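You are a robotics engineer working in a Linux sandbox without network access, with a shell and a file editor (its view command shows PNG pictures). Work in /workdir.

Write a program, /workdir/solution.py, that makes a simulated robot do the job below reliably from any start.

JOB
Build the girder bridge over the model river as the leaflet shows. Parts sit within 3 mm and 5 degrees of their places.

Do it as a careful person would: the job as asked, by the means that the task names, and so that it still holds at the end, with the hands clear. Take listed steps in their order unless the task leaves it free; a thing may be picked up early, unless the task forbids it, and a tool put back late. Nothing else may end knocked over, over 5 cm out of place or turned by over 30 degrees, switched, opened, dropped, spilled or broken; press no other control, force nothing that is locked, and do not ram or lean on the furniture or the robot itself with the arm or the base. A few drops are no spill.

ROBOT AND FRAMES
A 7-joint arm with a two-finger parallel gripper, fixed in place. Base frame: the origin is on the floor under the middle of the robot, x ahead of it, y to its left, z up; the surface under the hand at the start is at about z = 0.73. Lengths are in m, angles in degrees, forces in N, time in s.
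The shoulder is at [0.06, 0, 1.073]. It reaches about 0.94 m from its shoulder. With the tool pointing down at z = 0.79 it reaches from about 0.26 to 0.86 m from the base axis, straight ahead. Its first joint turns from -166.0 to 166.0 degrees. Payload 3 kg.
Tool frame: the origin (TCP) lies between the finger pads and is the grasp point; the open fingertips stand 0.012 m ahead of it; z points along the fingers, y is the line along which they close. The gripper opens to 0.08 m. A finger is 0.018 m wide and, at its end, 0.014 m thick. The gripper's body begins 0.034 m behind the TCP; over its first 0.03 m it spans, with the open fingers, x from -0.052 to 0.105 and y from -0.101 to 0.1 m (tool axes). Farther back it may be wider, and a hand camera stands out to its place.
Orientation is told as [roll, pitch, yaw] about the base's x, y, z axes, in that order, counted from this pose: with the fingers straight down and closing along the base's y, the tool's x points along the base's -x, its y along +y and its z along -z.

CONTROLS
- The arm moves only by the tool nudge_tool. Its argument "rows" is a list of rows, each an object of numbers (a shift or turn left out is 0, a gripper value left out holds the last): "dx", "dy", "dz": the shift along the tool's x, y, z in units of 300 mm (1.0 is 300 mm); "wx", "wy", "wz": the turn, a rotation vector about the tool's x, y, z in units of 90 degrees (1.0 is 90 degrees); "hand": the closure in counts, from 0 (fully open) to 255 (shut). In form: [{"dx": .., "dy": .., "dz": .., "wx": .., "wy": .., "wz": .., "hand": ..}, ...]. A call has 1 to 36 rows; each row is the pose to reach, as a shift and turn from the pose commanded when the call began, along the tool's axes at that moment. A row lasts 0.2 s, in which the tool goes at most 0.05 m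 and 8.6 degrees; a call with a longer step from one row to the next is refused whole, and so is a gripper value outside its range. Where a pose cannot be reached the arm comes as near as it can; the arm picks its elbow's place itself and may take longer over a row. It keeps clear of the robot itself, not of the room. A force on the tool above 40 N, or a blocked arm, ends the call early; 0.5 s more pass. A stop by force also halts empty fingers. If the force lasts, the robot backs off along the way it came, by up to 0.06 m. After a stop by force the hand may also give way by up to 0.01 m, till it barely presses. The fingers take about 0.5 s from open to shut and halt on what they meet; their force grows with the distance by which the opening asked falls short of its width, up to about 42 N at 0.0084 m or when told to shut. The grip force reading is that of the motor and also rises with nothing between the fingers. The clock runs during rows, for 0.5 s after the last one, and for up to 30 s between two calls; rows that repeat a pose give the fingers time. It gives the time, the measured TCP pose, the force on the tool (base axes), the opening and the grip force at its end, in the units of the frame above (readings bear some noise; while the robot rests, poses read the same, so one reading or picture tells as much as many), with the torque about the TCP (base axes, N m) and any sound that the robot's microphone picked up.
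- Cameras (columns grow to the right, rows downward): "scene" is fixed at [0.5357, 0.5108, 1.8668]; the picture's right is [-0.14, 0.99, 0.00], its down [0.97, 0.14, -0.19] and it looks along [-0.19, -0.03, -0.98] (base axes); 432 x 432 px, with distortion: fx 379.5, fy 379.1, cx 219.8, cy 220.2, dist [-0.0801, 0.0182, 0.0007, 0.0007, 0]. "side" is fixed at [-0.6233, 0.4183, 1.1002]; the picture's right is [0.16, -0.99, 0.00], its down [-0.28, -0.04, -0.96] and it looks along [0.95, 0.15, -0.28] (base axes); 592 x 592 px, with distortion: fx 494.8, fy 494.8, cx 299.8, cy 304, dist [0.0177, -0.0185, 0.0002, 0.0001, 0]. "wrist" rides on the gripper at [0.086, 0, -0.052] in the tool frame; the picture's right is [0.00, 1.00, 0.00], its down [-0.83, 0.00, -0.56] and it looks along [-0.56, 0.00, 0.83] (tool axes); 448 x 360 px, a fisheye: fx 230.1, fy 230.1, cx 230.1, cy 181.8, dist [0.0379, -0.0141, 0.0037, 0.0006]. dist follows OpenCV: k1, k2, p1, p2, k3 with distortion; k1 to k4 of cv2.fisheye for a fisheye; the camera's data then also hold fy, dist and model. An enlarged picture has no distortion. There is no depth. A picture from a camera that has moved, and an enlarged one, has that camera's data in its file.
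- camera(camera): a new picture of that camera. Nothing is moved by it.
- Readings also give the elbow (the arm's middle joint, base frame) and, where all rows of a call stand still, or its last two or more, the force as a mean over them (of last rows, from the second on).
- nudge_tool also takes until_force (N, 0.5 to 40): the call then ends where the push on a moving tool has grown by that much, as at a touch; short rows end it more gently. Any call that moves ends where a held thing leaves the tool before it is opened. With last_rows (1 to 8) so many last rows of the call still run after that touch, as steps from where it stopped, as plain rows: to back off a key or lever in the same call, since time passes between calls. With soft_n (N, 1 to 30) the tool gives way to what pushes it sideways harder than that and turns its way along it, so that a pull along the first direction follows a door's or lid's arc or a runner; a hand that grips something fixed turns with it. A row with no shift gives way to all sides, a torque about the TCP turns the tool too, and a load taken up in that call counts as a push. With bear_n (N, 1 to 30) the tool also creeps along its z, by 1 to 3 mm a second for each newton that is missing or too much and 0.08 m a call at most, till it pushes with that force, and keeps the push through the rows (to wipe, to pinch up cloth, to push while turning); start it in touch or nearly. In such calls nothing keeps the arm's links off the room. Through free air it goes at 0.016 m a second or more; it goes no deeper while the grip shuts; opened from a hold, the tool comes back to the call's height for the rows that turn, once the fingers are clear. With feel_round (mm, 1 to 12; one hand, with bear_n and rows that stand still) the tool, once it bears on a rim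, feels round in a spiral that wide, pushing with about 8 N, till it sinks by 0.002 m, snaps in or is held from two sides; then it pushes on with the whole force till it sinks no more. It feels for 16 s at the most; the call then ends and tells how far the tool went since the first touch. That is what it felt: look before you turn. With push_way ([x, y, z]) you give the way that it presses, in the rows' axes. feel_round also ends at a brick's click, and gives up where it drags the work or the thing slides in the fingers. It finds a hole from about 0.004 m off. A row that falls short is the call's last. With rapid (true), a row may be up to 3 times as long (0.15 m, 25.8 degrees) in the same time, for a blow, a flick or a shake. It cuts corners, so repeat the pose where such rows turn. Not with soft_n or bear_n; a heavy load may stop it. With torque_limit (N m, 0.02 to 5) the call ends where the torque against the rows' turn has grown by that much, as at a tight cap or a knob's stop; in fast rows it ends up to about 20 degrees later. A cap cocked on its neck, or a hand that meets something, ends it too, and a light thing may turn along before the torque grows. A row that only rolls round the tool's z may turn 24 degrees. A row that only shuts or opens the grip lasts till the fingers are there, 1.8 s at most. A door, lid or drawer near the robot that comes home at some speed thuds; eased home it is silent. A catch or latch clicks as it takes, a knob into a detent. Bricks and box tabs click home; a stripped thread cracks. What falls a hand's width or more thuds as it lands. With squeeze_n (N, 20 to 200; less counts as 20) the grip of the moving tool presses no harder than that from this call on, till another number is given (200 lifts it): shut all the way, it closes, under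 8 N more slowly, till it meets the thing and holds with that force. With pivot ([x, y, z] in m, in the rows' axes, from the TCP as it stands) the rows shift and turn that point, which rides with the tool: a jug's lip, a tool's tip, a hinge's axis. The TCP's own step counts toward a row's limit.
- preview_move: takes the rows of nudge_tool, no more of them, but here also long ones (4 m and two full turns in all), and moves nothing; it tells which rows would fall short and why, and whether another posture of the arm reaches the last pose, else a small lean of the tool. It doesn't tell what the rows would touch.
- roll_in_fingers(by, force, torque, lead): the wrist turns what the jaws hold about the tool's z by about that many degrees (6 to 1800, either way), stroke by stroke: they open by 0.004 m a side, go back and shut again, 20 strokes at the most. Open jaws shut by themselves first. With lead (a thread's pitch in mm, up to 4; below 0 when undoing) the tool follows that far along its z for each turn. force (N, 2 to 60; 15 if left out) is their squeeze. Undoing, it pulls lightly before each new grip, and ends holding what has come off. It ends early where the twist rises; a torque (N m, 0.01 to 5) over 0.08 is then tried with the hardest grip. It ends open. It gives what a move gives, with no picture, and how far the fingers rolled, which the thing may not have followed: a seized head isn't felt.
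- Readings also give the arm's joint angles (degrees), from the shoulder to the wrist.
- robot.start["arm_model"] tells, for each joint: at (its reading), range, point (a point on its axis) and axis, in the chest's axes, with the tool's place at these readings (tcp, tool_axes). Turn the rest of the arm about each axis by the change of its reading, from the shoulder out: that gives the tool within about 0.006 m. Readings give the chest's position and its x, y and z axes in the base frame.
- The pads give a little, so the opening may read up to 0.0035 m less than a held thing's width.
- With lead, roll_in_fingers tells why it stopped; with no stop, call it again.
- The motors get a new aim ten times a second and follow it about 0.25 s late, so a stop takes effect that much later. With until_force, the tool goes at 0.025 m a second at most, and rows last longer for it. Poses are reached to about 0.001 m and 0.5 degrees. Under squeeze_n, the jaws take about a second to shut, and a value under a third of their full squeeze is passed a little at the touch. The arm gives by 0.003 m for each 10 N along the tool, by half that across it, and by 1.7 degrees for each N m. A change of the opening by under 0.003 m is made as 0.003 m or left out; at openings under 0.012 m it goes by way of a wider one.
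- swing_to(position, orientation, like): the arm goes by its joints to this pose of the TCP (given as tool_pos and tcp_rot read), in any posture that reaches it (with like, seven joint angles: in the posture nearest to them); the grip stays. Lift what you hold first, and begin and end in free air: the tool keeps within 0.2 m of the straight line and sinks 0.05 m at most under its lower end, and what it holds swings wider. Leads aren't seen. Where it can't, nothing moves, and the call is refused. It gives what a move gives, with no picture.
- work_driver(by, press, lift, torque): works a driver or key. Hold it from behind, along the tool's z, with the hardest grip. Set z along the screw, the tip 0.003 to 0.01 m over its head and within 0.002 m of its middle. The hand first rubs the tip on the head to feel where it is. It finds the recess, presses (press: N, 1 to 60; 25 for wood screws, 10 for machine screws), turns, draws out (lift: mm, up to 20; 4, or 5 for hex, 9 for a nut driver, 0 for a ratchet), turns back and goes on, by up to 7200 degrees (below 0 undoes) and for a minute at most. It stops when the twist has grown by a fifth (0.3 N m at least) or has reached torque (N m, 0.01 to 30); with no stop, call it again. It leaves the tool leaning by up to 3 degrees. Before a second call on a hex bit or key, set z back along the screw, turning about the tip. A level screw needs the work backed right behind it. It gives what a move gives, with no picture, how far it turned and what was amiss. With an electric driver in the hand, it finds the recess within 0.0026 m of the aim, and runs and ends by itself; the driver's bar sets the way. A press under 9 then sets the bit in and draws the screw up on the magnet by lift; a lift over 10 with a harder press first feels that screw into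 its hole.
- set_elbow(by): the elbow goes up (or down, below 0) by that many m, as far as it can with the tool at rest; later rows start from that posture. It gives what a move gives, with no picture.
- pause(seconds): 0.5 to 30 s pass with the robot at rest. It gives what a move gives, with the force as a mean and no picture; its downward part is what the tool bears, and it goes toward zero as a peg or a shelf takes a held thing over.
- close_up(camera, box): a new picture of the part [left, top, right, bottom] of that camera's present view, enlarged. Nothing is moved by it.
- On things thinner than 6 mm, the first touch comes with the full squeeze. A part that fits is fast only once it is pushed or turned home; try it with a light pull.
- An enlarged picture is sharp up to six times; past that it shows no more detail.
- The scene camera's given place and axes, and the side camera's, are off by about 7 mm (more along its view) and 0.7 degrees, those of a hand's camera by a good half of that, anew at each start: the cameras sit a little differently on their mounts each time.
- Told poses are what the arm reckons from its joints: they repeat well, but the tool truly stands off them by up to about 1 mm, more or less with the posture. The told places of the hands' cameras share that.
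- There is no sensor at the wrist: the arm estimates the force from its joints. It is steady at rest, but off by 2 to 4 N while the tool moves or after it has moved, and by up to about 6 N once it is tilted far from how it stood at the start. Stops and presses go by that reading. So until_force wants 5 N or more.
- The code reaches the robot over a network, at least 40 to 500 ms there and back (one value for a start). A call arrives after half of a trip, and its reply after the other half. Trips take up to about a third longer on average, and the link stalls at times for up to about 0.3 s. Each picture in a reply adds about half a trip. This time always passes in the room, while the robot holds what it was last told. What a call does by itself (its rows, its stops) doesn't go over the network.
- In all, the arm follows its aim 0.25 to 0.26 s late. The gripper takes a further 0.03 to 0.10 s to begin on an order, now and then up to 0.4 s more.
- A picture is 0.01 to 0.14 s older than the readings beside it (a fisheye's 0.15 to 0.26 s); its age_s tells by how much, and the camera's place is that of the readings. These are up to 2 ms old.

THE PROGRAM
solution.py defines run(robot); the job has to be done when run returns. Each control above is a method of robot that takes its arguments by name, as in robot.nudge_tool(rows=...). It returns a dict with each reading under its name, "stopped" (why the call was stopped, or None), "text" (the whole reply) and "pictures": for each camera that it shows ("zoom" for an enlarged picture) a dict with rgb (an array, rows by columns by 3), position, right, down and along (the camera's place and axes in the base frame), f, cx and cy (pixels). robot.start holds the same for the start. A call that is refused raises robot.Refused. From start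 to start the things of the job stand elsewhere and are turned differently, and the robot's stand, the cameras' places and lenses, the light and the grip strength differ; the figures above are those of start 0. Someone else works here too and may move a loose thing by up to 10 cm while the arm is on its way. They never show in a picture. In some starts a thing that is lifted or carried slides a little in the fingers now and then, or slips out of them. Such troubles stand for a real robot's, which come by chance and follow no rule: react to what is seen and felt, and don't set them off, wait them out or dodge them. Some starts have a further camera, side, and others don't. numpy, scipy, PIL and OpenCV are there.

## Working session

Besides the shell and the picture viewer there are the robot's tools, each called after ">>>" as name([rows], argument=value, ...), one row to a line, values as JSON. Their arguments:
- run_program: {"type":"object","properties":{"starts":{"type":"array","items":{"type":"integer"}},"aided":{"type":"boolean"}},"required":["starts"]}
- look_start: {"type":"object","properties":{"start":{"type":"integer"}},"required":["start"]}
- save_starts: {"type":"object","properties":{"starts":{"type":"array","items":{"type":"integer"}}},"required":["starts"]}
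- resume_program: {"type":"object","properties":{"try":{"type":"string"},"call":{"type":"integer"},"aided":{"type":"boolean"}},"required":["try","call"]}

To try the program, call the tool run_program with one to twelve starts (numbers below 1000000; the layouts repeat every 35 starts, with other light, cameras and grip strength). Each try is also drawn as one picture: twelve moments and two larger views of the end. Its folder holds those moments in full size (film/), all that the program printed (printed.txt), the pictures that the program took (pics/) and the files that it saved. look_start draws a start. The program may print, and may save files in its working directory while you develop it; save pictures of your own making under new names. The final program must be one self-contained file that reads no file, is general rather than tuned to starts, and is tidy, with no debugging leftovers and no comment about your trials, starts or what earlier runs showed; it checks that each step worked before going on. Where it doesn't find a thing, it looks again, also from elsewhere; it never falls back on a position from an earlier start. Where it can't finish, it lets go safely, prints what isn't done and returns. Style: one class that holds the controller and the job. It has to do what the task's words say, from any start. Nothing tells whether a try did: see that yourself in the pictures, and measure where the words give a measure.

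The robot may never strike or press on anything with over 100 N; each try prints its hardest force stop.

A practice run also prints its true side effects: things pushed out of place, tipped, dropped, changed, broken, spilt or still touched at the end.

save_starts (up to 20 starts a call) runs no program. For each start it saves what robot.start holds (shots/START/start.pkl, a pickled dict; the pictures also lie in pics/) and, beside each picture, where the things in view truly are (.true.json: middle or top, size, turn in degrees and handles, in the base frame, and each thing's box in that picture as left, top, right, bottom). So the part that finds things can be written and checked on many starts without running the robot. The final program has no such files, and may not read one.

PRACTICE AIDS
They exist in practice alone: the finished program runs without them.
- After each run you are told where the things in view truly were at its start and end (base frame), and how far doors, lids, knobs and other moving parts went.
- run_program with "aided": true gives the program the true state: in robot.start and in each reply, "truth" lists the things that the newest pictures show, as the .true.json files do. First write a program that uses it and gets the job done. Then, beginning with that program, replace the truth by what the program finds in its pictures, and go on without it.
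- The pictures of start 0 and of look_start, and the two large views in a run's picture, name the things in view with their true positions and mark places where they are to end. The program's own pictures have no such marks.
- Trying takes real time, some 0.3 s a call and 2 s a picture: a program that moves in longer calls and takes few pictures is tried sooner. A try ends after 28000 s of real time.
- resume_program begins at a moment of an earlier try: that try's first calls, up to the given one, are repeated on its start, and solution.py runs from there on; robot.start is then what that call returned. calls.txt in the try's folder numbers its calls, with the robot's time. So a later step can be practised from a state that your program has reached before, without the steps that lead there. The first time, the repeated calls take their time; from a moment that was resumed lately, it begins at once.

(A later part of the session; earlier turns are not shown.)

```bash
cd /workdir && ls && wc -l src/*.py
```

```text
__pycache__
dev
pics
runs
shots
solution.py
src
src_v1
src_v2
src_v3
src_v4
src_v5
src_v6
src_v7
start0
tmp
   80 src/a_head.py
  157 src/b_shapes.py
  328 src/c_vision.py
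  212 src/d_plan.py
  808 src/e_main.py
 1585 total
```

```bash
cd /workdir && cat src/a_head.py src/b_shapes.py
```

```text
"""Builds the girder bridge: piers, caps, girders, cross beams, track and railings.

Every thing is known by its shape. The wrist camera finds it by fitting the shape's
edges to pictures; the same shapes keep the hand clear of what stands around.
Lengths are in mm and angles in degrees, except where the robot is spoken to.
"""
from functools import cache
from itertools import islice, product
from types import SimpleNamespace as Record

import cv2
import numpy as np
from scipy.spatial.transform import Rotation

TABLE = 730.0
SHOULDER = np.array([60.0, 0.0, 1073.0])
X, Y, Z = np.eye(3)


# ---------------------------------------------------------------- poses

def frame(place=(0, 0, 0), axes=np.eye(3)):
    pose = np.eye(4)
    pose[:3, :3], pose[:3, 3] = axes, place
    return pose


def shift(x=0.0, y=0.0, z=0.0):
    return frame((x, y, z))


def turn(axis, degrees=1.0):
    vector = np.multiply(axis, degrees, dtype=float)
    return frame(axes=Rotation.from_rotvec(vector, degrees=True).as_matrix())


def inv(pose):
    return np.linalg.inv(pose)


def apply(pose, points):
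    return points @ pose[:3, :3].T + pose[:3, 3]


def step_of(pose):
    """The shift and the rotation vector that make up a pose."""
    return np.r_[pose[:3, 3], Rotation.from_matrix(pose[:3, :3]).as_rotvec(degrees=True)]


def pose_of(step):
    return frame(step[:3]) @ turn(step[3:])


def gap(first, second):
    """The distance and the angle between two poses."""
    step = step_of(inv(first) @ second)
    return np.linalg.norm(step[:3]), np.linalg.norm(step[3:])


def heading(vector):
    return np.degrees(np.arctan2(vector[1], vector[0]))


def levelled(pose):
    """The level pose on the table with the same place and heading."""
    return shift(*pose[:2, 3], TABLE) @ turn(Z, heading(pose[:, 0]))


def wrap(degrees):
    return (degrees + 180) % 360 - 180


def unit(vectors):
    return vectors / (np.linalg.norm(vectors, axis=-1, keepdims=True) + 1e-12)


def without(items, unwanted):
    return [item for item in items if item is not unwanted]


# ---------------------------------------------------------------- shapes

def block(x, y, z, chamfer=0.0, skin=True):
    """A box. A single number spans both sides; the chamfer is on top, or below if negative."""
    spans = [(-s, s) if np.isscalar(s) else s for s in (x, y, z)]
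    low, high = np.array(spans, float).T
    return Record(low=low, high=high, chamfer=chamfer, skin=skin)


def mirrored(*blocks):
    """The blocks with their mirror images in x and y."""
    found = {}
    for b, sx, sy in product(blocks, (1, -1), (1, -1)):
        ends = np.sort([b.low * (sx, sy, 1), b.high * (sx, sy, 1)], axis=0)
        found[tuple(ends.flat)] = block(*ends.T, b.chamfer, b.skin)
    return list(found.values())


def planes_of(b):
    """Rows (n, d) such that n.p <= d inside the block."""
    up, end = (1, b.high[2]) if b.chamfer >= 0 else (-1, -b.low[2])
    rows = [np.r_[s * axis, max(s * axis @ b.low, s * axis @ b.high)]
            for axis, s in product((X, Y, Z), (1, -1))]
    rows += [(row + (0, 0, up, end - abs(b.chamfer))) / 2 ** 0.5 for row in rows[:4]]
    return np.array(rows)


def edges_of(b):
    cut = abs(b.chamfer)
    levels = [(b.low[2], 0), (b.high[2], 0)]
    if b.chamfer > 0:
        levels[1:] = [(b.high[2] - cut, 0), (b.high[2], cut)]
    elif b.chamfer < 0:
        levels[:1] = [(b.low[2], cut), (b.low[2] + cut, 0)]
    rings = []
    for z, inset in levels:
        (x0, y0), (x1, y1) = b.low[:2] + inset, b.high[:2] - inset
        rings.append(np.array([(x0, y0, z), (x1, y0, z), (x1, y1, z), (x0, y1, z)]))
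    edges = [pair for ring in rings for pair in zip(ring, np.roll(ring, 1, axis=0))]
    return edges + [pair for lower, upper in zip(rings, rings[1:]) for pair in zip(lower, upper)]


def inside(planes, points):
    return (points @ planes[..., :3].transpose(0, 2, 1) <= planes[:, None, :, 3]).all(2).any(0)


def make_solid(blocks):
    """A union of blocks, as far as it hides other things or stands in the way."""
    lows, highs = np.array([b.low for b in blocks]), np.array([b.high for b in blocks])
    low, high = lows.min(0), highs.max(0)
    return Record(lows=lows, highs=highs, low=low, high=high, middle=(low + high) / 2,
                  vertices=np.array([list(product(*zip(b.low, b.high))) for b in blocks]),
                  planes=np.array([planes_of(b) for b in blocks]))


def edge_points(blocks, planes, spacing, holes):
    """Points on the creases of a union of blocks and on the rims of its holes, with their directions."""
    points, ways = [], []
    for start, end in (edge for b in blocks for edge in edges_of(b)):
        length = np.linalg.norm(end - start)
        count = int(np.ceil(length / spacing)) + (length < 6) if length > 3 else 0
        points += [start + (end - start) * (k + 0.5) / count for k in range(count)]
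        ways += [(end - start) / length] * count
    points, first = np.unique(np.round(points, 3), axis=0, return_index=True)
    ways = np.array(ways)[first]
    across = unit(np.cross(ways, (0.3, 0.5, 0.7)))
    filled = sum(inside(planes, points + 0.2 * (np.cos(a) * across + np.sin(a) * np.cross(ways, across)))
                 for a in np.arange(24) * np.pi / 12)
    crease = (abs(filled - 12) > 1) & (filled < 23)
    points, ways = list(points[crease]), list(ways[crease])
    for (x, z, radius), side, angle in product(holes, (1, -1), np.arange(12) * np.pi / 6):
        points.append((side * x + radius * np.cos(angle), radius * np.sin(angle), z))
        ways.append((-np.sin(angle), np.cos(angle), 0))
    return np.array(points), np.array(ways)


def skin_points(blocks, planes, spacing):
    """Points on the bare faces of the blocks that carry the thing's colour, with their normals."""
    points, normals = [], []
    for b, axis, side in product([b for b in blocks if b.skin], range(3), (0, 1)):
        counts = np.ceil((b.high - b.low) / spacing).astype(int)
        for share in product(*[[side] if k == axis else (np.arange(n) + 0.5) / n for k, n in enumerate(counts)]):
            points.append(b.low + (b.high - b.low) * share)
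            normals.append(np.eye(3)[axis] * (2 * side - 1))
    points, normals = np.array(points), np.array(normals)
    bare = ~inside(planes, points + 0.2 * normals)
    return points[bare], normals[bare]


def make_shape(name, blocks, tint, spacing=3.0, holes=()):
    """A solid that can also be recognised: by its edges and by its tint."""
    shape = make_solid(blocks)
    shape.name, shape.tint = name, tint
    shape.points, shape.ways = edge_points(blocks, shape.planes, spacing, holes)
    shape.skin, shape.normals = skin_points(blocks, shape.planes, 4 * spacing)
    return shape


def with_edges(shape, index):
    """The shape with these of its edge points only."""
    return Record(**{**vars(shape), 'points': shape.points[index], 'ways': shape.ways[index]})


def assembly(things):
    """One shape for the edges of several (shape, pose) pairs that stand square to each other."""
    whole = Record(name='bridge', middle=np.zeros(3), low=np.full(3, -200), high=np.full(3, 200))
    whole.points = np.vstack([apply(pose, shape.points) for shape, pose in things])
    whole.ways = np.vstack([shape.ways @ pose[:3, :3].T for shape, pose in things])
    whole.planes = np.vstack([shape.planes * (1, 1, 1, -1) @ inv(pose) * (1, 1, 1, -1) for shape, pose in things])
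    return whole


# A tint holds the ranges of log(red / green), log(blue / green) and log(green), less those of wood.
GREEN = (-1.0, -0.25), (-1.5, 0.0), (-1.5, 1.5)
RED = (0.4, 2.0), (-0.2, 0.4), (-2.0, 0.5)
BLUE = (-0.6, -0.26), (0.36, 0.9), (-1.8, 0.2)
GREY = (-0.34, -0.11), (0.18, 0.45), (-0.6, 2.0)
CREAM = (-0.3, -0.11), (0.07, 0.21), (-0.4, 2.0)
WOOD = (-0.08, 0.15), (-0.25, 0.12), (-1.0, 1.0)
DARK = (-0.1, 0.3), (-0.1, 0.35), (-3.0, -0.6)

# Each part lies along its x, is gripped across its y and has its lowest point at z = 0.
BASE = make_shape('base', mirrored(
    block((60, 145), 65, (0, 15)), block(60, 65, (0, 15), skin=False),
    block((63.5, 68.5), 45.5, (15, 24), 1.8, False), block((101.5, 106.5), 45.5, (15, 24), 1.8, False),
    block((63.5, 106.5), (40.5, 45.5), (15, 24), 1.8, False)), GREEN, 6)
PIER = make_shape('pier', mirrored(
    block(40, 16.1, (0.5, 45.6)), block((10.2, 15.8), 2.8, (45.6, 54.2), skin=False)), GREY)
CAP = make_shape('cap', mirrored(
    block(45, 19, (0, 10)), block((22.5, 26.5), 14, (10, 17), 1.3), block((33.5, 37.5), 14, (10, 17), 1.3)),
    CREAM, holes=[(13, 10, 3.4)])
GIRDER = make_shape('girder', mirrored(
    block(115, 3, (6, 30)), block((104.5, 114), 3, (0, 6), -2), block(25.5, 3, (30, 38), 1.4),
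    block((38.5, 89.5), 3, (30, 38), 1.4), block((102.5, 115), 3, (30, 38), 1.4)), RED)
BEAM = make_shape('cross beam', mirrored(
    block(26.5, 6, (0, 5)), block(36, 6, (5, 14)), block((33.5, 36), 6, (0, 5)),
    block((29.5, 36), 6, (14, 20), 1.3), block((36, 52), 6, (0, 20))), BLUE, holes=[(45, 20, 2.8)])
TRACK = make_shape('track', mirrored(
    block(115, 29, (5, 9), skin=False), block((102.5, 111.5), 22, (0, 5), -2, False),
    block(115, (16, 18), (12, 17.5), skin=False),
    *[block((x - 4.5, x + 4.5), 27, (9, 12)) for x in range(0, 109, 18)]), DARK, 6)
RAILING = make_shape('railing', mirrored(
    block((94.2, 97.8), 1.8, (0, 10)), block(102, 3, (10, 16)), block(102, 2.5, (34, 38)), block(22, 2.5, (16, 34)),
    block((22, 98), 1.2, (24, 26.4)), *[block((x - 2, x + 2), 2, (16, 34)) for x in (48, 74, 99.6)]), GREY)
BEVELLED_RAILING = make_shape('railing', [
    block(102, 3.1, (10.25, 16), 0.25), block(102, 2.1, (16, 34), 0.25), block(102, 2.6, (34.25, 38), 0.25)], GREY, 0.8)
RAILING_ENDS = with_edges(BEVELLED_RAILING, abs(BEVELLED_RAILING.points[:, 0]) > 101)
BOARD = make_shape('board', [
    block(125, 155, (0, 8)), block(121, (149, 155), (8, 26)),
    *[block((x - 10, x + 10), (66, 82), (8, 19)) for x in (-96, 96)],
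    *[block((x - 5, x + 5), (y - 3, y + 3), (8, 22)) for x in (-85, 85) for y in (109.5, 122.5)]], WOOD, 8)
LEAFLET = make_shape('leaflet', [block(210, (0, 297), (-2, 0))], GREY, 12)
LEAFLET_LEAN = shift(z=8) @ turn(X, 60)
WALL = make_solid([block(2000, (0, 500), (0, 2000))])
TABLE_TOP = make_solid([block(2000, 2000, (-500, 0))])
```

```bash
cd /workdir && sed -n 1,420p src/e_main.py
```

```text
# ---------------------------------------------------------------- the job

def across(x, z):
    return shift(x, 0, z) @ turn(Z, 90)


# The leaflet's steps: each part with its place on the base and the depth to which it engages.
STEPS = [Record(shape=shape, place=place, depth=depth) for shape, places, depth in (
    (PIER, [across(x, 15) for x in (-85, 85)], 9),
    (CAP, [across(x, 61) for x in (-85, 85)], 9),
    (GIRDER, [shift(0, y, 65) for y in (-30, 30)], 13),
    (BEAM, [across(x, 90) for x in (-96, 96, -32, 32)], 13),
    (TRACK, [shift(0, 0, 99)], 11),
    (RAILING, [shift(0, y, 100) for y in (-45, 45)], 10)) for place in places]
FOOTING = assembly([(BASE, np.eye(4))] + [(step.shape, step.place) for step in STEPS[:4]])
KINDS = (PIER, CAP, GIRDER, BEAM, TRACK, RAILING)
HALF_TURNS = (np.eye(4), turn(Z, 180))
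HOLDERS = {GIRDER.name: shift(0, 116, 8), RAILING.name: shift(0, 74, 9)}

# Parts of the wrist camera's view.
WIDE, MIDDLE, NEAR = [30, 10, 430, 300], [110, 10, 350, 250], [70, 10, 390, 290]

SAFE_LEVEL = TABLE + 75
TOPS = TABLE + np.array([0.4, 8.4, 15.4])
TOUCH = 7.0
MOST_TROUBLES = 14

# Ways for a part to lie: its roll, its pitch and the height of its lowest point over the table.
EVERYDAY_RESTS = [(0, 0, 6), (90, 0, 4), (12, 0, 1), (0, 12, 1)]
FALLEN_RESTS = [*product(range(0, 181, 30), (0, 15, -15, 40, -40), (2, 15)), (0, 90, 6), (0, 70, 4), (90, 70, 4)]
PERCHED_RESTS = [*product(range(0, 181, 45), (0, 15, -15), range(30, 121, 15)),
                 *product(range(0, 181, 45), (35, -35, 60, -60), (15, 35, 60))]


def board_under(girder):
    """The board that holds a girder along its far side."""
    options = [levelled(girder) @ half @ shift(y=-116) for half in HALF_TURNS]
    return min(options, key=lambda pose: np.linalg.norm(pose[:3, 3] - SHOULDER))


def settled(shape, pose):
    """The pose of a part made level on the top that it seems to rest on, or None if it doesn't."""
    up = np.round(pose[2, :3])
    height = apply(pose, shape.middle)[2] - abs(up) @ (shape.high - shape.middle)
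    level = min(TOPS, key=lambda top: abs(top - height))
    if abs(level - height) > 3.5 or unit(up) @ pose[2, :3] < np.cos(np.radians(3.5)) or abs(up).sum() != 1:
        return None
    middle = frame(apply(pose, shape.middle))
    return middle @ shift(z=level - height) @ turn(np.degrees(np.cross(pose[:3, :3] @ up, Z))) @ inv(middle) @ pose


def squared(pose, grasp):
    """A part's pose in the tool's frame once the jaws have squared and centred it."""
    pose = turn(np.degrees(np.cross(pose[:3, :3] @ np.round(grasp[:3, 1]), Y))) @ pose
    return shift(y=-apply(pose, grasp[:3, 3])[1]) @ pose


class BridgeBuilder:
    """Moves the arm, keeps track of where everything is, and builds the bridge."""

    def __init__(self, robot):
        self.robot = robot
        self.offset = np.eye(4)
        self.note(robot.start)
        self.camera_on_hand = inv(self.tool) @ camera_of(robot.start['pictures']['wrist'])
        self.mount = np.eye(4)
        self.base = None
        self.boards, self.room_things = [], [(TABLE_TOP, shift(z=TABLE))]
        self.loose, self.built, self.pending = [], [], list(STEPS)
        self.held = None
        self.focus = self.tool
        self.dead_ends = []
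        self.chance = np.random.default_rng(0)

    # ------------------------------------------------------------ what is known

    def note(self, reply):
        axes = Rotation.from_euler('xyz', reply['tcp_rot'], degrees=True).as_matrix() @ TOOL_DOWN
        self.tool = frame(np.multiply(reply['tool_pos'], 1000), axes) @ self.offset
        self.opening = reply['width'] * 1000
        self.joints = np.array(reply['joint angles'])
        return reply

    def bridge(self):
        if self.base is None:
            return []
        return [(BASE, self.base)] + [(step.shape, self.base @ step.place) for step in self.built]

    def fixtures(self):
        return self.bridge() + [(BOARD, pose) for pose in self.boards]

    def things(self, but=None):
        """Everything on the table, as (shape, pose) pairs."""
        return self.fixtures() + [(part.shape, part.pose) for part in without(self.loose, but)]

    def obstacles(self, but=None):
        return boxes_of(self.things(but) + self.room_things)

    def missing(self, shape, score=0.0):
        """How many parts of a kind are still needed, and not found with at least this score."""
        return (sum(step.shape is shape for step in self.pending)
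                - sum(part.shape is shape and part.score >= score for part in self.loose))

    def missing_kinds(self):
        return [shape for shape in KINDS if self.missing(shape, 0.48) > 0]

    def holders(self, shape):
        return [board @ HOLDERS[shape.name] for board in self.boards if shape.name in HOLDERS]

    def seats(self, shape):
        """The places where a part of this kind reaches into a holder or into the bridge."""
        return self.holders(shape) + [self.base @ step.place for step in self.pending if step.shape is shape]

    def load(self, tool):
        return [(self.held.shape, tool @ self.held.pose)] if self.held else []

    # ------------------------------------------------------------ moving

    def follow(self, poses, opening=None, **options):
        """Moves the tool through the poses; gives the reason if it was stopped."""
        stopped = None
        while poses and not stopped:
            rows, poses = rows_of(self.tool, poses[:24]), poses[24:]
            if opening is not None:
                rows[0]['hand'] = float(np.clip(255 * (1 - opening / 80), 0, 255))
            stopped = self.note(self.robot.nudge_tool(rows=rows, **options))['stopped']
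            if poses and np.any(np.greater(gap(self.tool, poses[0]), (49, 8.5))):
                poses = blend(self.tool, poses[0]) + poses[1:]
        if self.held and (self.opening < 2.5 or 'left the tool' in (stopped or '')):
            name, self.held, self.focus = self.held.shape.name, None, self.tool
            raise RuntimeError(f'the {name} has slipped from the fingers')
        return stopped

    def go(self, poses, opening=None):
        """A move through free air, which has to arrive."""
        stopped = self.follow(poses + poses[-1:], opening)
        if abs(self.joints[2]) > 30 and not stopped and not strain(self.tool):
            self.note(self.robot.set_elbow(by=0.1))
        if not stopped and 3 < gap(self.tool, poses[-1])[0] < 30:
            stopped = self.follow(blend(self.tool, poses[-1], 15, 4) + poses[-1:])
        distance, angle = gap(self.tool, poses[-1])
        if stopped or distance > 5 or angle > 3:
            raise RuntimeError(stopped or 'the arm fell short of its aim')

    def feel_to(self, tool):
        """A slow move that ends at a touch; gives the height that was left to go."""
        self.follow(blend(self.tool, tool, 10, 2), until_force=TOUCH)
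        return self.tool[2, 3] - tool[2, 3]

    def lowest(self, tool):
        """The height of the lowest point of the hand and of what it holds."""
        centres, axes, halves = boxes_of([(make_hand(self.opening), tool)] + self.load(tool))
        return (centres[:, 2] - (abs(axes[:, 2]) * halves).sum(1)).min()

    def above(self, tool, level=SAFE_LEVEL):
        """The tool pose raised until nothing of the hand or its load is below the level."""
        return raised(tool, max(level - self.lowest(tool), 0))

    def headroom(self, tool, hand, obstacles):
        """How much the tool has to be raised to pass over the things, and what room it lacks even then."""
        margin = 12 + self.held.shape.high[0] / 10 if self.held else 0
        least = max((TABLE + 22 + margin if self.held else SAFE_LEVEL) - self.lowest(tool), 0)
        options = []
        for height in least + np.arange(0, 260, 8):
            pose = raised(tool, height)
            spare = room(hand, [pose], obstacles) - (8 if self.held else 15)
            for shape, carried in self.load(pose):
                # A part that hangs on its end may slide down a long way before it leaves the fingers.
                sag = max(apply(carried, shape.vertices)[..., 2].max() - pose[2, 3] - margin, 0)
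                boxes = boxes_of([(shape, carried), (shape, shift(z=-sag) @ carried)])
                spare = min(spare, clearance(boxes, obstacles).min() - margin)
            options.append((height, max(-spare, 0)))
            if spare >= 0:
                break
        return min(options, key=lambda option: option[0] / 40 + option[1])

    def untangle(self):
        """Turns a wrist that has flipped over back again, high above the table."""
        self.follow(blend(self.tool, self.above(self.tool, TABLE + 170), 20))
        for share in (0.8, 0):
            roll, twist = share * self.joints[4], share * (self.joints[6] + 45) - 45
            goal = np.array([heading(self.base[:3, 3] - SHOULDER), -30, 0, 150, roll, 45, twist])
            steps = np.linspace(self.joints, goal, int(abs(goal - self.joints).sum() / 6) + 2)
            self.follow([tool_by_joints(self.robot.start['arm_model'], joints) for joints in steps])

    def travel(self, goal, opening=None):
        """Goes to a pose, or as little above it as the things allow, on a low way that clears them."""
        if abs(self.joints[4]) > 115:
            self.untangle()
        obstacles, hand = self.obstacles(), make_hand(round(max(self.opening, opening or 0)))
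        routes = []
        for late in (0, 1, -1):
            poses = [self.tool] + [within_reach(pose) for pose in blend(self.tool, goal, 32, 7.5, late)]
            heights, lacks = np.array([self.headroom(pose, hand, obstacles) for pose in poses]).T
            routes.append((lacks.max() + lacks.mean(), poses, heights))
            if lacks.max() < 2:
                break
        _, poses, heights = min(routes, key=lambda route: route[0])
        rank = np.arange(len(poses))
        ramps = heights - 25 * np.maximum(abs(rank - rank[:, None]) - 1, 0)
        corners = [raised(pose, height) for pose, height in zip(poses, ramps.max(1))]
        corners = [self.tool, corners[0], *corners, raised(poses[-1], heights[-1])]
        self.go([pose for start, end in zip(corners, corners[1:]) for pose in blend(start, end)], opening)

    def reachable(self, tools):
        """Asks the arm whether it could pass through these poses in turn."""
        poses = [pose for start, end in zip([self.tool] + tools, tools) for pose in blend(start, end, 400, 60)]
        return not self.robot.preview_move(rows=rows_of(self.tool, poses)).get('would fall short')

    # ------------------------------------------------------------ looking

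    def photograph(self, box):
        view = make_view(self.robot.close_up(camera='wrist', box=box)['pictures']['zoom'], self.mount)
        reading, self.tool = self.tool @ inv(self.offset), view.told @ inv(self.camera_on_hand)
        self.offset = inv(reading) @ self.tool
        view.hand = [(make_hand(self.opening, with_camera=False), self.tool)]
        return view

    def magnify(self, point):
        """A much enlarged picture of a point, from where the hand is."""
        lens, ray = self.robot.start['pictures']['wrist'], unit(apply(inv(self.tool @ self.camera_on_hand), point))
        pixel = (lens['cx'], lens['cy']) + lens['f'] * np.arccos(ray[2]) * unit(ray[:2])
        middle = np.clip(pixel, 65, np.subtract(lens['rgb'].shape[1::-1], 65)).astype(int)
        return self.photograph([*(middle - 65).tolist(), *(middle + 65).tolist()])

    def best_viewpoint(self, options):
        """Out of (cost, tool pose) pairs, the cheapest pose that the arm can reach."""
        for cost, tool in sorted(options, key=lambda option: option[0])[:8]:
            if cost < 25 and self.reachable([tool]):
                return tool
        raise RuntimeError('the camera cannot be brought to look there')

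    def look(self, target, distance, twist=0, lean=0, apart=0):
        """Pictures a point from above: by choice with this twist and lean, and this far from the last viewpoint."""
        obstacles, options = self.obstacles(), []
        for turned, leaned in product((0, 30, -30, 60, -60, 100, -100, 140, -140, 180), (0, 12, -12, 24, -24, 36, 48)):
            axes = (tool_at(np.r_[target, twist + turned, 0, 0, 0]) @ turn(Y, 21 - lean - leaned))[:3, :3]
            tool = frame(target - axes @ (CAMERA + distance * unit(np.array([-0.385, 0, 1]))), axes)
            cramped = max(20 - room(make_hand(80), [tool], obstacles), 0) + max(SAFE_LEVEL - self.lowest(tool), 0)
            alike = max(apart - np.linalg.norm(apply(tool, CAMERA) - apply(self.tool, CAMERA)), 0)
            options.append((strain(tool) + cramped + alike / 15 + abs(turned) / 100 + abs(leaned) / 12, tool))
        self.travel(self.best_viewpoint(options), 80)
        return self.photograph(MIDDLE)

    def look_twice(self, point, distance=400):
        target = np.r_[point[:2], TABLE]
        return [self.look(target, distance, lean=22), self.look(target, distance, apart=0.35 * distance)]

    def look_aside(self, tool, opening=None):
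        """A close picture of the place of a grasp, from an angle that shows the flank of the part."""
        obstacles, hand = self.obstacles(), make_hand(80)
        options = []
        for roll, pitch, yaw in product((28, -28), (0, 12, -12, 24, -24), (0, 30, -30)):
            pose = within_reach(self.above(backed(tool @ turn(tool[2, :3], yaw) @ turn(Y, pitch) @ turn(X, roll), 85)))
            options.append((strain(pose) + (abs(pitch) + abs(yaw)) / 20 - room(hand, [pose], obstacles) / 10, pose))
        self.travel(self.best_viewpoint(options), opening)
        return self.photograph(NEAR)

    def look_closely(self, tool, opening=None):
        """Two close pictures of the place of a grasp: from the side, then along the fingers."""
        aside = self.look_aside(tool, opening)
        self.travel(self.above(backed(tool, 55)))
        return [aside, self.photograph(NEAR)]

    def overlook(self, point, farthest):
        """A wide picture from high up, taken on the way from the shoulder to a point."""
        toward = (point - SHOULDER) * (1, 1, 0)
        spot = SHOULDER + unit(toward) * min(max(np.linalg.norm(toward) - 20, 400), farthest)
        self.travel(self.above(tool_at(np.r_[spot, 0, 0, 8, 0]), TABLE + 330), 80)
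        return self.photograph(WIDE)

    def glances(self, view):
        """A picture, and then as many more to the left and the right as are asked for."""
        ahead = self.tool[:3, 3] - SHOULDER
        yield view
        for angle in (0, 30, -30, 60, -60):
            yield self.overlook(SHOULDER + apply(turn(Z, angle), ahead), 450)

    def find_base(self, first):
        for view in self.glances(first):
            for found in detect([view], BASE, [shift(z=TABLE)], self.tool[:3, 3], 700, 5, doubt=(20, 20, 8, 1, 1, 10)):
                if found.score > (0.2 if self.built else 0.4):
                    halves = [levelled(found.pose) @ half for half in HALF_TURNS]
                    return min(halves, key=lambda pose: gap(pose, self.tool if self.base is None else self.base)[1])
        raise RuntimeError('the base is nowhere to be seen')

    def find_leaflet(self, view):
        """The leaflet, which leans away from the robot, or None."""
        for found in detect([view], LEAFLET, [shift(z=TABLE) @ LEAFLET_LEAN], self.tool[:3, 3], 800, 8,
                            doubt=(30, 30, 15, 0.5, 0.5, 10)):
            if found.score > 0.3 and found.pose[:2, 1] @ (found.pose[:3, 3] - SHOULDER)[:2] > 0:
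                return levelled(found.pose) @ LEAFLET_LEAN
        return None

    def find_boards(self, first):
        """Finds the two boards by the girders that stand along their far sides."""
        for view in self.glances(first):
            for girder in detect([view], GIRDER, [shift(z=TABLE + 8)], self.base[:3, 3], 600, 4, 6, LYING):
                board = board_under(girder.pose)
                if girder.score > 0.15 and all(gap(board, pose)[0] > 250 for pose in self.boards + [self.base]):
                    self.boards.append(board)
            if len(self.boards) >= 2:
                break
        self.boards = sorted(self.boards[:2], key=lambda pose: -heading(pose[:3, 3] - SHOULDER))

    def survey(self):
        """Finds the base, the leaflet, the boards, the wall and the parts."""
        size = len(self.robot.start['pictures']['scene']['rgb'])
        scene = make_view(self.robot.close_up(camera='scene', box=[0, 0, size, size])['pictures']['zoom'])
        leaflet = self.find_leaflet(scene)
        self.base = self.find_base(scene)
        overview = self.overlook(self.base[:3, 3], 600)
        self.base = self.find_base(overview)
        leaflet = self.find_leaflet(overview) if leaflet is None else leaflet
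        if leaflet is not None:
            self.room_things.append((LEAFLET, fit(LEAFLET, leaflet, [overview], (15, 15, 1, 0.5, 0.5, 1.5), 15).pose))
        self.calibrate(overview)
        self.find_boards(overview)
        surveyed = [self.survey_board(index) for index in range(len(self.boards))]
        kinds = self.missing_kinds()
        for views, centre in surveyed:
            self.take_stock(views, centre, 260, kinds, EVERYDAY_RESTS)
        for _, centre in surveyed:
            if any(self.missing(shape, 0.3) > 0 for shape in KINDS):
                self.rescan(centre, 200)

    def calibrate(self, overview):
        """Learns how the camera truly sits on the hand, from views of the base with the wrist turned."""
        views = [overview]
        for twist, lean in ((50, 15), (-45, -10), (-135, 20)):
            views.append(self.look(apply(self.base, BASE.middle), 250, twist, lean))
            for view in views:
                view.camera = view.told @ self.mount
            result = fit(BASE, levelled(self.base), views, ON_TABLE, 8, mount_doubt=(4, 4, 6, 0.5, 0.5, 0.5))
            self.base, self.mount = result.pose, result.mount
        if result.match < 0.3:
            raise RuntimeError('the base looks different from view to view')

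    def survey_board(self, index):
        """Measures a board, what stands in its holders and the wall beside it; gives the pictures and their centre."""
        board = self.boards[index]
        centre = apply(board, np.array([0, -30, 0]))
        views = self.look_twice(centre)
        for girder in detect(views, GIRDER, [shift(z=TABLE + 8)], apply(board, 116 * Y), 50, count=1)[:1]:
            board = board_under(girder.pose)
        board = self.boards[index] = fit(BOARD, board, views, (1, 1, 0.3, 0.1, 0.1, 0.3), 1.5).pose
        wall = find_wall(self.photograph(WIDE), board, np.sign(board[:3, 0] @ (board[:3, 3] - self.base[:3, 3])))
        if wall is not None:
            self.room_things.append((WALL, wall))
        self.take_stock(views, centre, 260)
        return views, centre

    def take_stock(self, views, centre, reach, kinds=(), rests=()):
        """Brings the list of loose parts up to date with pictures of the things around a centre."""
        fixtures, found = self.fixtures(), []
        ground = boxes_of(self.room_things[:1] + [(BOARD, pose) for pose in self.boards])
        for part in self.loose:
            again = best_fit(part.shape, [part.pose], views, UNMOVED, others=fixtures)
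            found.append(again if np.linalg.norm(part.pose[:2, 3] - centre[:2]) < reach and again.count > 60 else part)
        for shape, holder in [(shape, holder) for shape in KINDS for holder in self.holders(shape)]:
            part = best_fit(shape, [holder], views, UNMOVED, others=fixtures)
            if part.score > 0.2 and part.count > 150:
                part.score, part.merit = part.score + 0.3, part.merit + 0.05
                found.append(part)
        for shape in kinds:
            poses = [resting(shape, roll, pitch, TABLE + height) for roll, pitch, height in rests]
            fits = detect(views, shape, poses, centre, reach, others=fixtures)
            for part in [polish(one, views, fixtures) for one in fits[:3]] + fits[3:]:
                # From afar, shadows make a part seem to have sunk into what it rests on.
                depth = -clearance(boxes_of([(shape, part.pose)]), ground).min()
                part.pose = shift(z=np.clip(depth - 3, 0, 5)) @ part.pose
                found.append(part)
        for step in self.pending[:2] if kinds else []:
            starts = [self.base @ step.place @ shift(x, 0, 3) for x in (0, 9, -9, 18, -18)]
            found.append(best_fit(step.shape, starts, views, LYING, (2, 5), others=fixtures))
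        self.loose = []
        for part in sorted(found, key=lambda part: -part.merit):
            contact = clearance(boxes_of([(part.shape, part.pose)]), self.obstacles()).min()
            sunk = any(gap(part.pose, seat)[0] < 10 for seat in self.seats(part.shape))
            if part.score > 0.26 and self.missing(part.shape) > 0 and (sunk or -4.5 < contact < 5) and all(
                    gap(part.pose, other.pose)[0] > 8 for other in self.loose if other.shape is part.shape):
                self.loose.append(part)

    def search(self, shape):
        """Looks for a part that is missing: where the hand last worked, then all over the table."""
        toward = self.base[:3, 3] - SHOULDER
        spots = [pose[:3, 3] for pose in [*self.boards, self.base, self.focus]]
        for spot in spots + [SHOULDER + apply(turn(Z, angle), toward) for angle in (25, -25, 55, -55)]:
            self.rescan(spot, 200)
            if any(part.shape is shape for part in self.loose):
                return
        raise RuntimeError(f'no {shape.name} is to be seen')

    def rescan(self, spot, reach):
        """Looks again at the things around a spot, where parts may have come to lie in any way."""
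        views = self.look_twice(spot, 340)
        from_bridge = np.linalg.norm(spot[:2] - self.base[:2, 3])
        if from_bridge < 240:
            self.inspect(views if from_bridge < 60 else self.look_twice(self.base[:3, 3], 340))
        self.take_stock(views, spot, reach)
        for rests in (EVERYDAY_RESTS, FALLEN_RESTS, PERCHED_RESTS)[:3 if from_bridge < 240 else 2]:
            self.take_stock(views, spot, reach, self.missing_kinds(), rests)

    def check_base(self, views):
        """Measures where the base stands, by all that is built on it."""
        whole = assembly([(BASE, np.eye(4))] + [(step.shape, step.place) for step in self.built])
        starts = [(0, 0, 0, 1.5), (0, 0, 0, 4), (2.5, 0, 0, 2), (-2.5, 0, 0, 2), (0, 2.5, 0, 2), (0, -2.5, 0, 2),
                  (0, 0, 1, 2), (0, 0, -1, 2)]
        result = max((fit(whole, levelled(self.base) @ shift(x, y) @ turn(Z, angle), views, ON_TABLE, spread,
                          others=self.load(self.tool)) for x, y, angle, spread in starts), key=lambda one: one.match)
        if result.match > 0.3:
            self.base = result.pose
        return result.match > 0.3

    def sway(self, views):
        """How far the footing stands aside from the deck, which leaning girders carry sideways."""
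        others = self.bridge()[5:] + self.load(self.tool)
        result = max((fit(FOOTING, self.base @ shift(y=y), views, (0.5, 5, 0.5, 0.05, 0.05, 0.2), 1.5, self.base, others)
                      for y in (0, 2, -2, 4, -4)), key=lambda one: one.match)
        return (inv(self.base) @ result.pose)[1, 3] if result.count > 100 and result.match > 0.4 else 0
```

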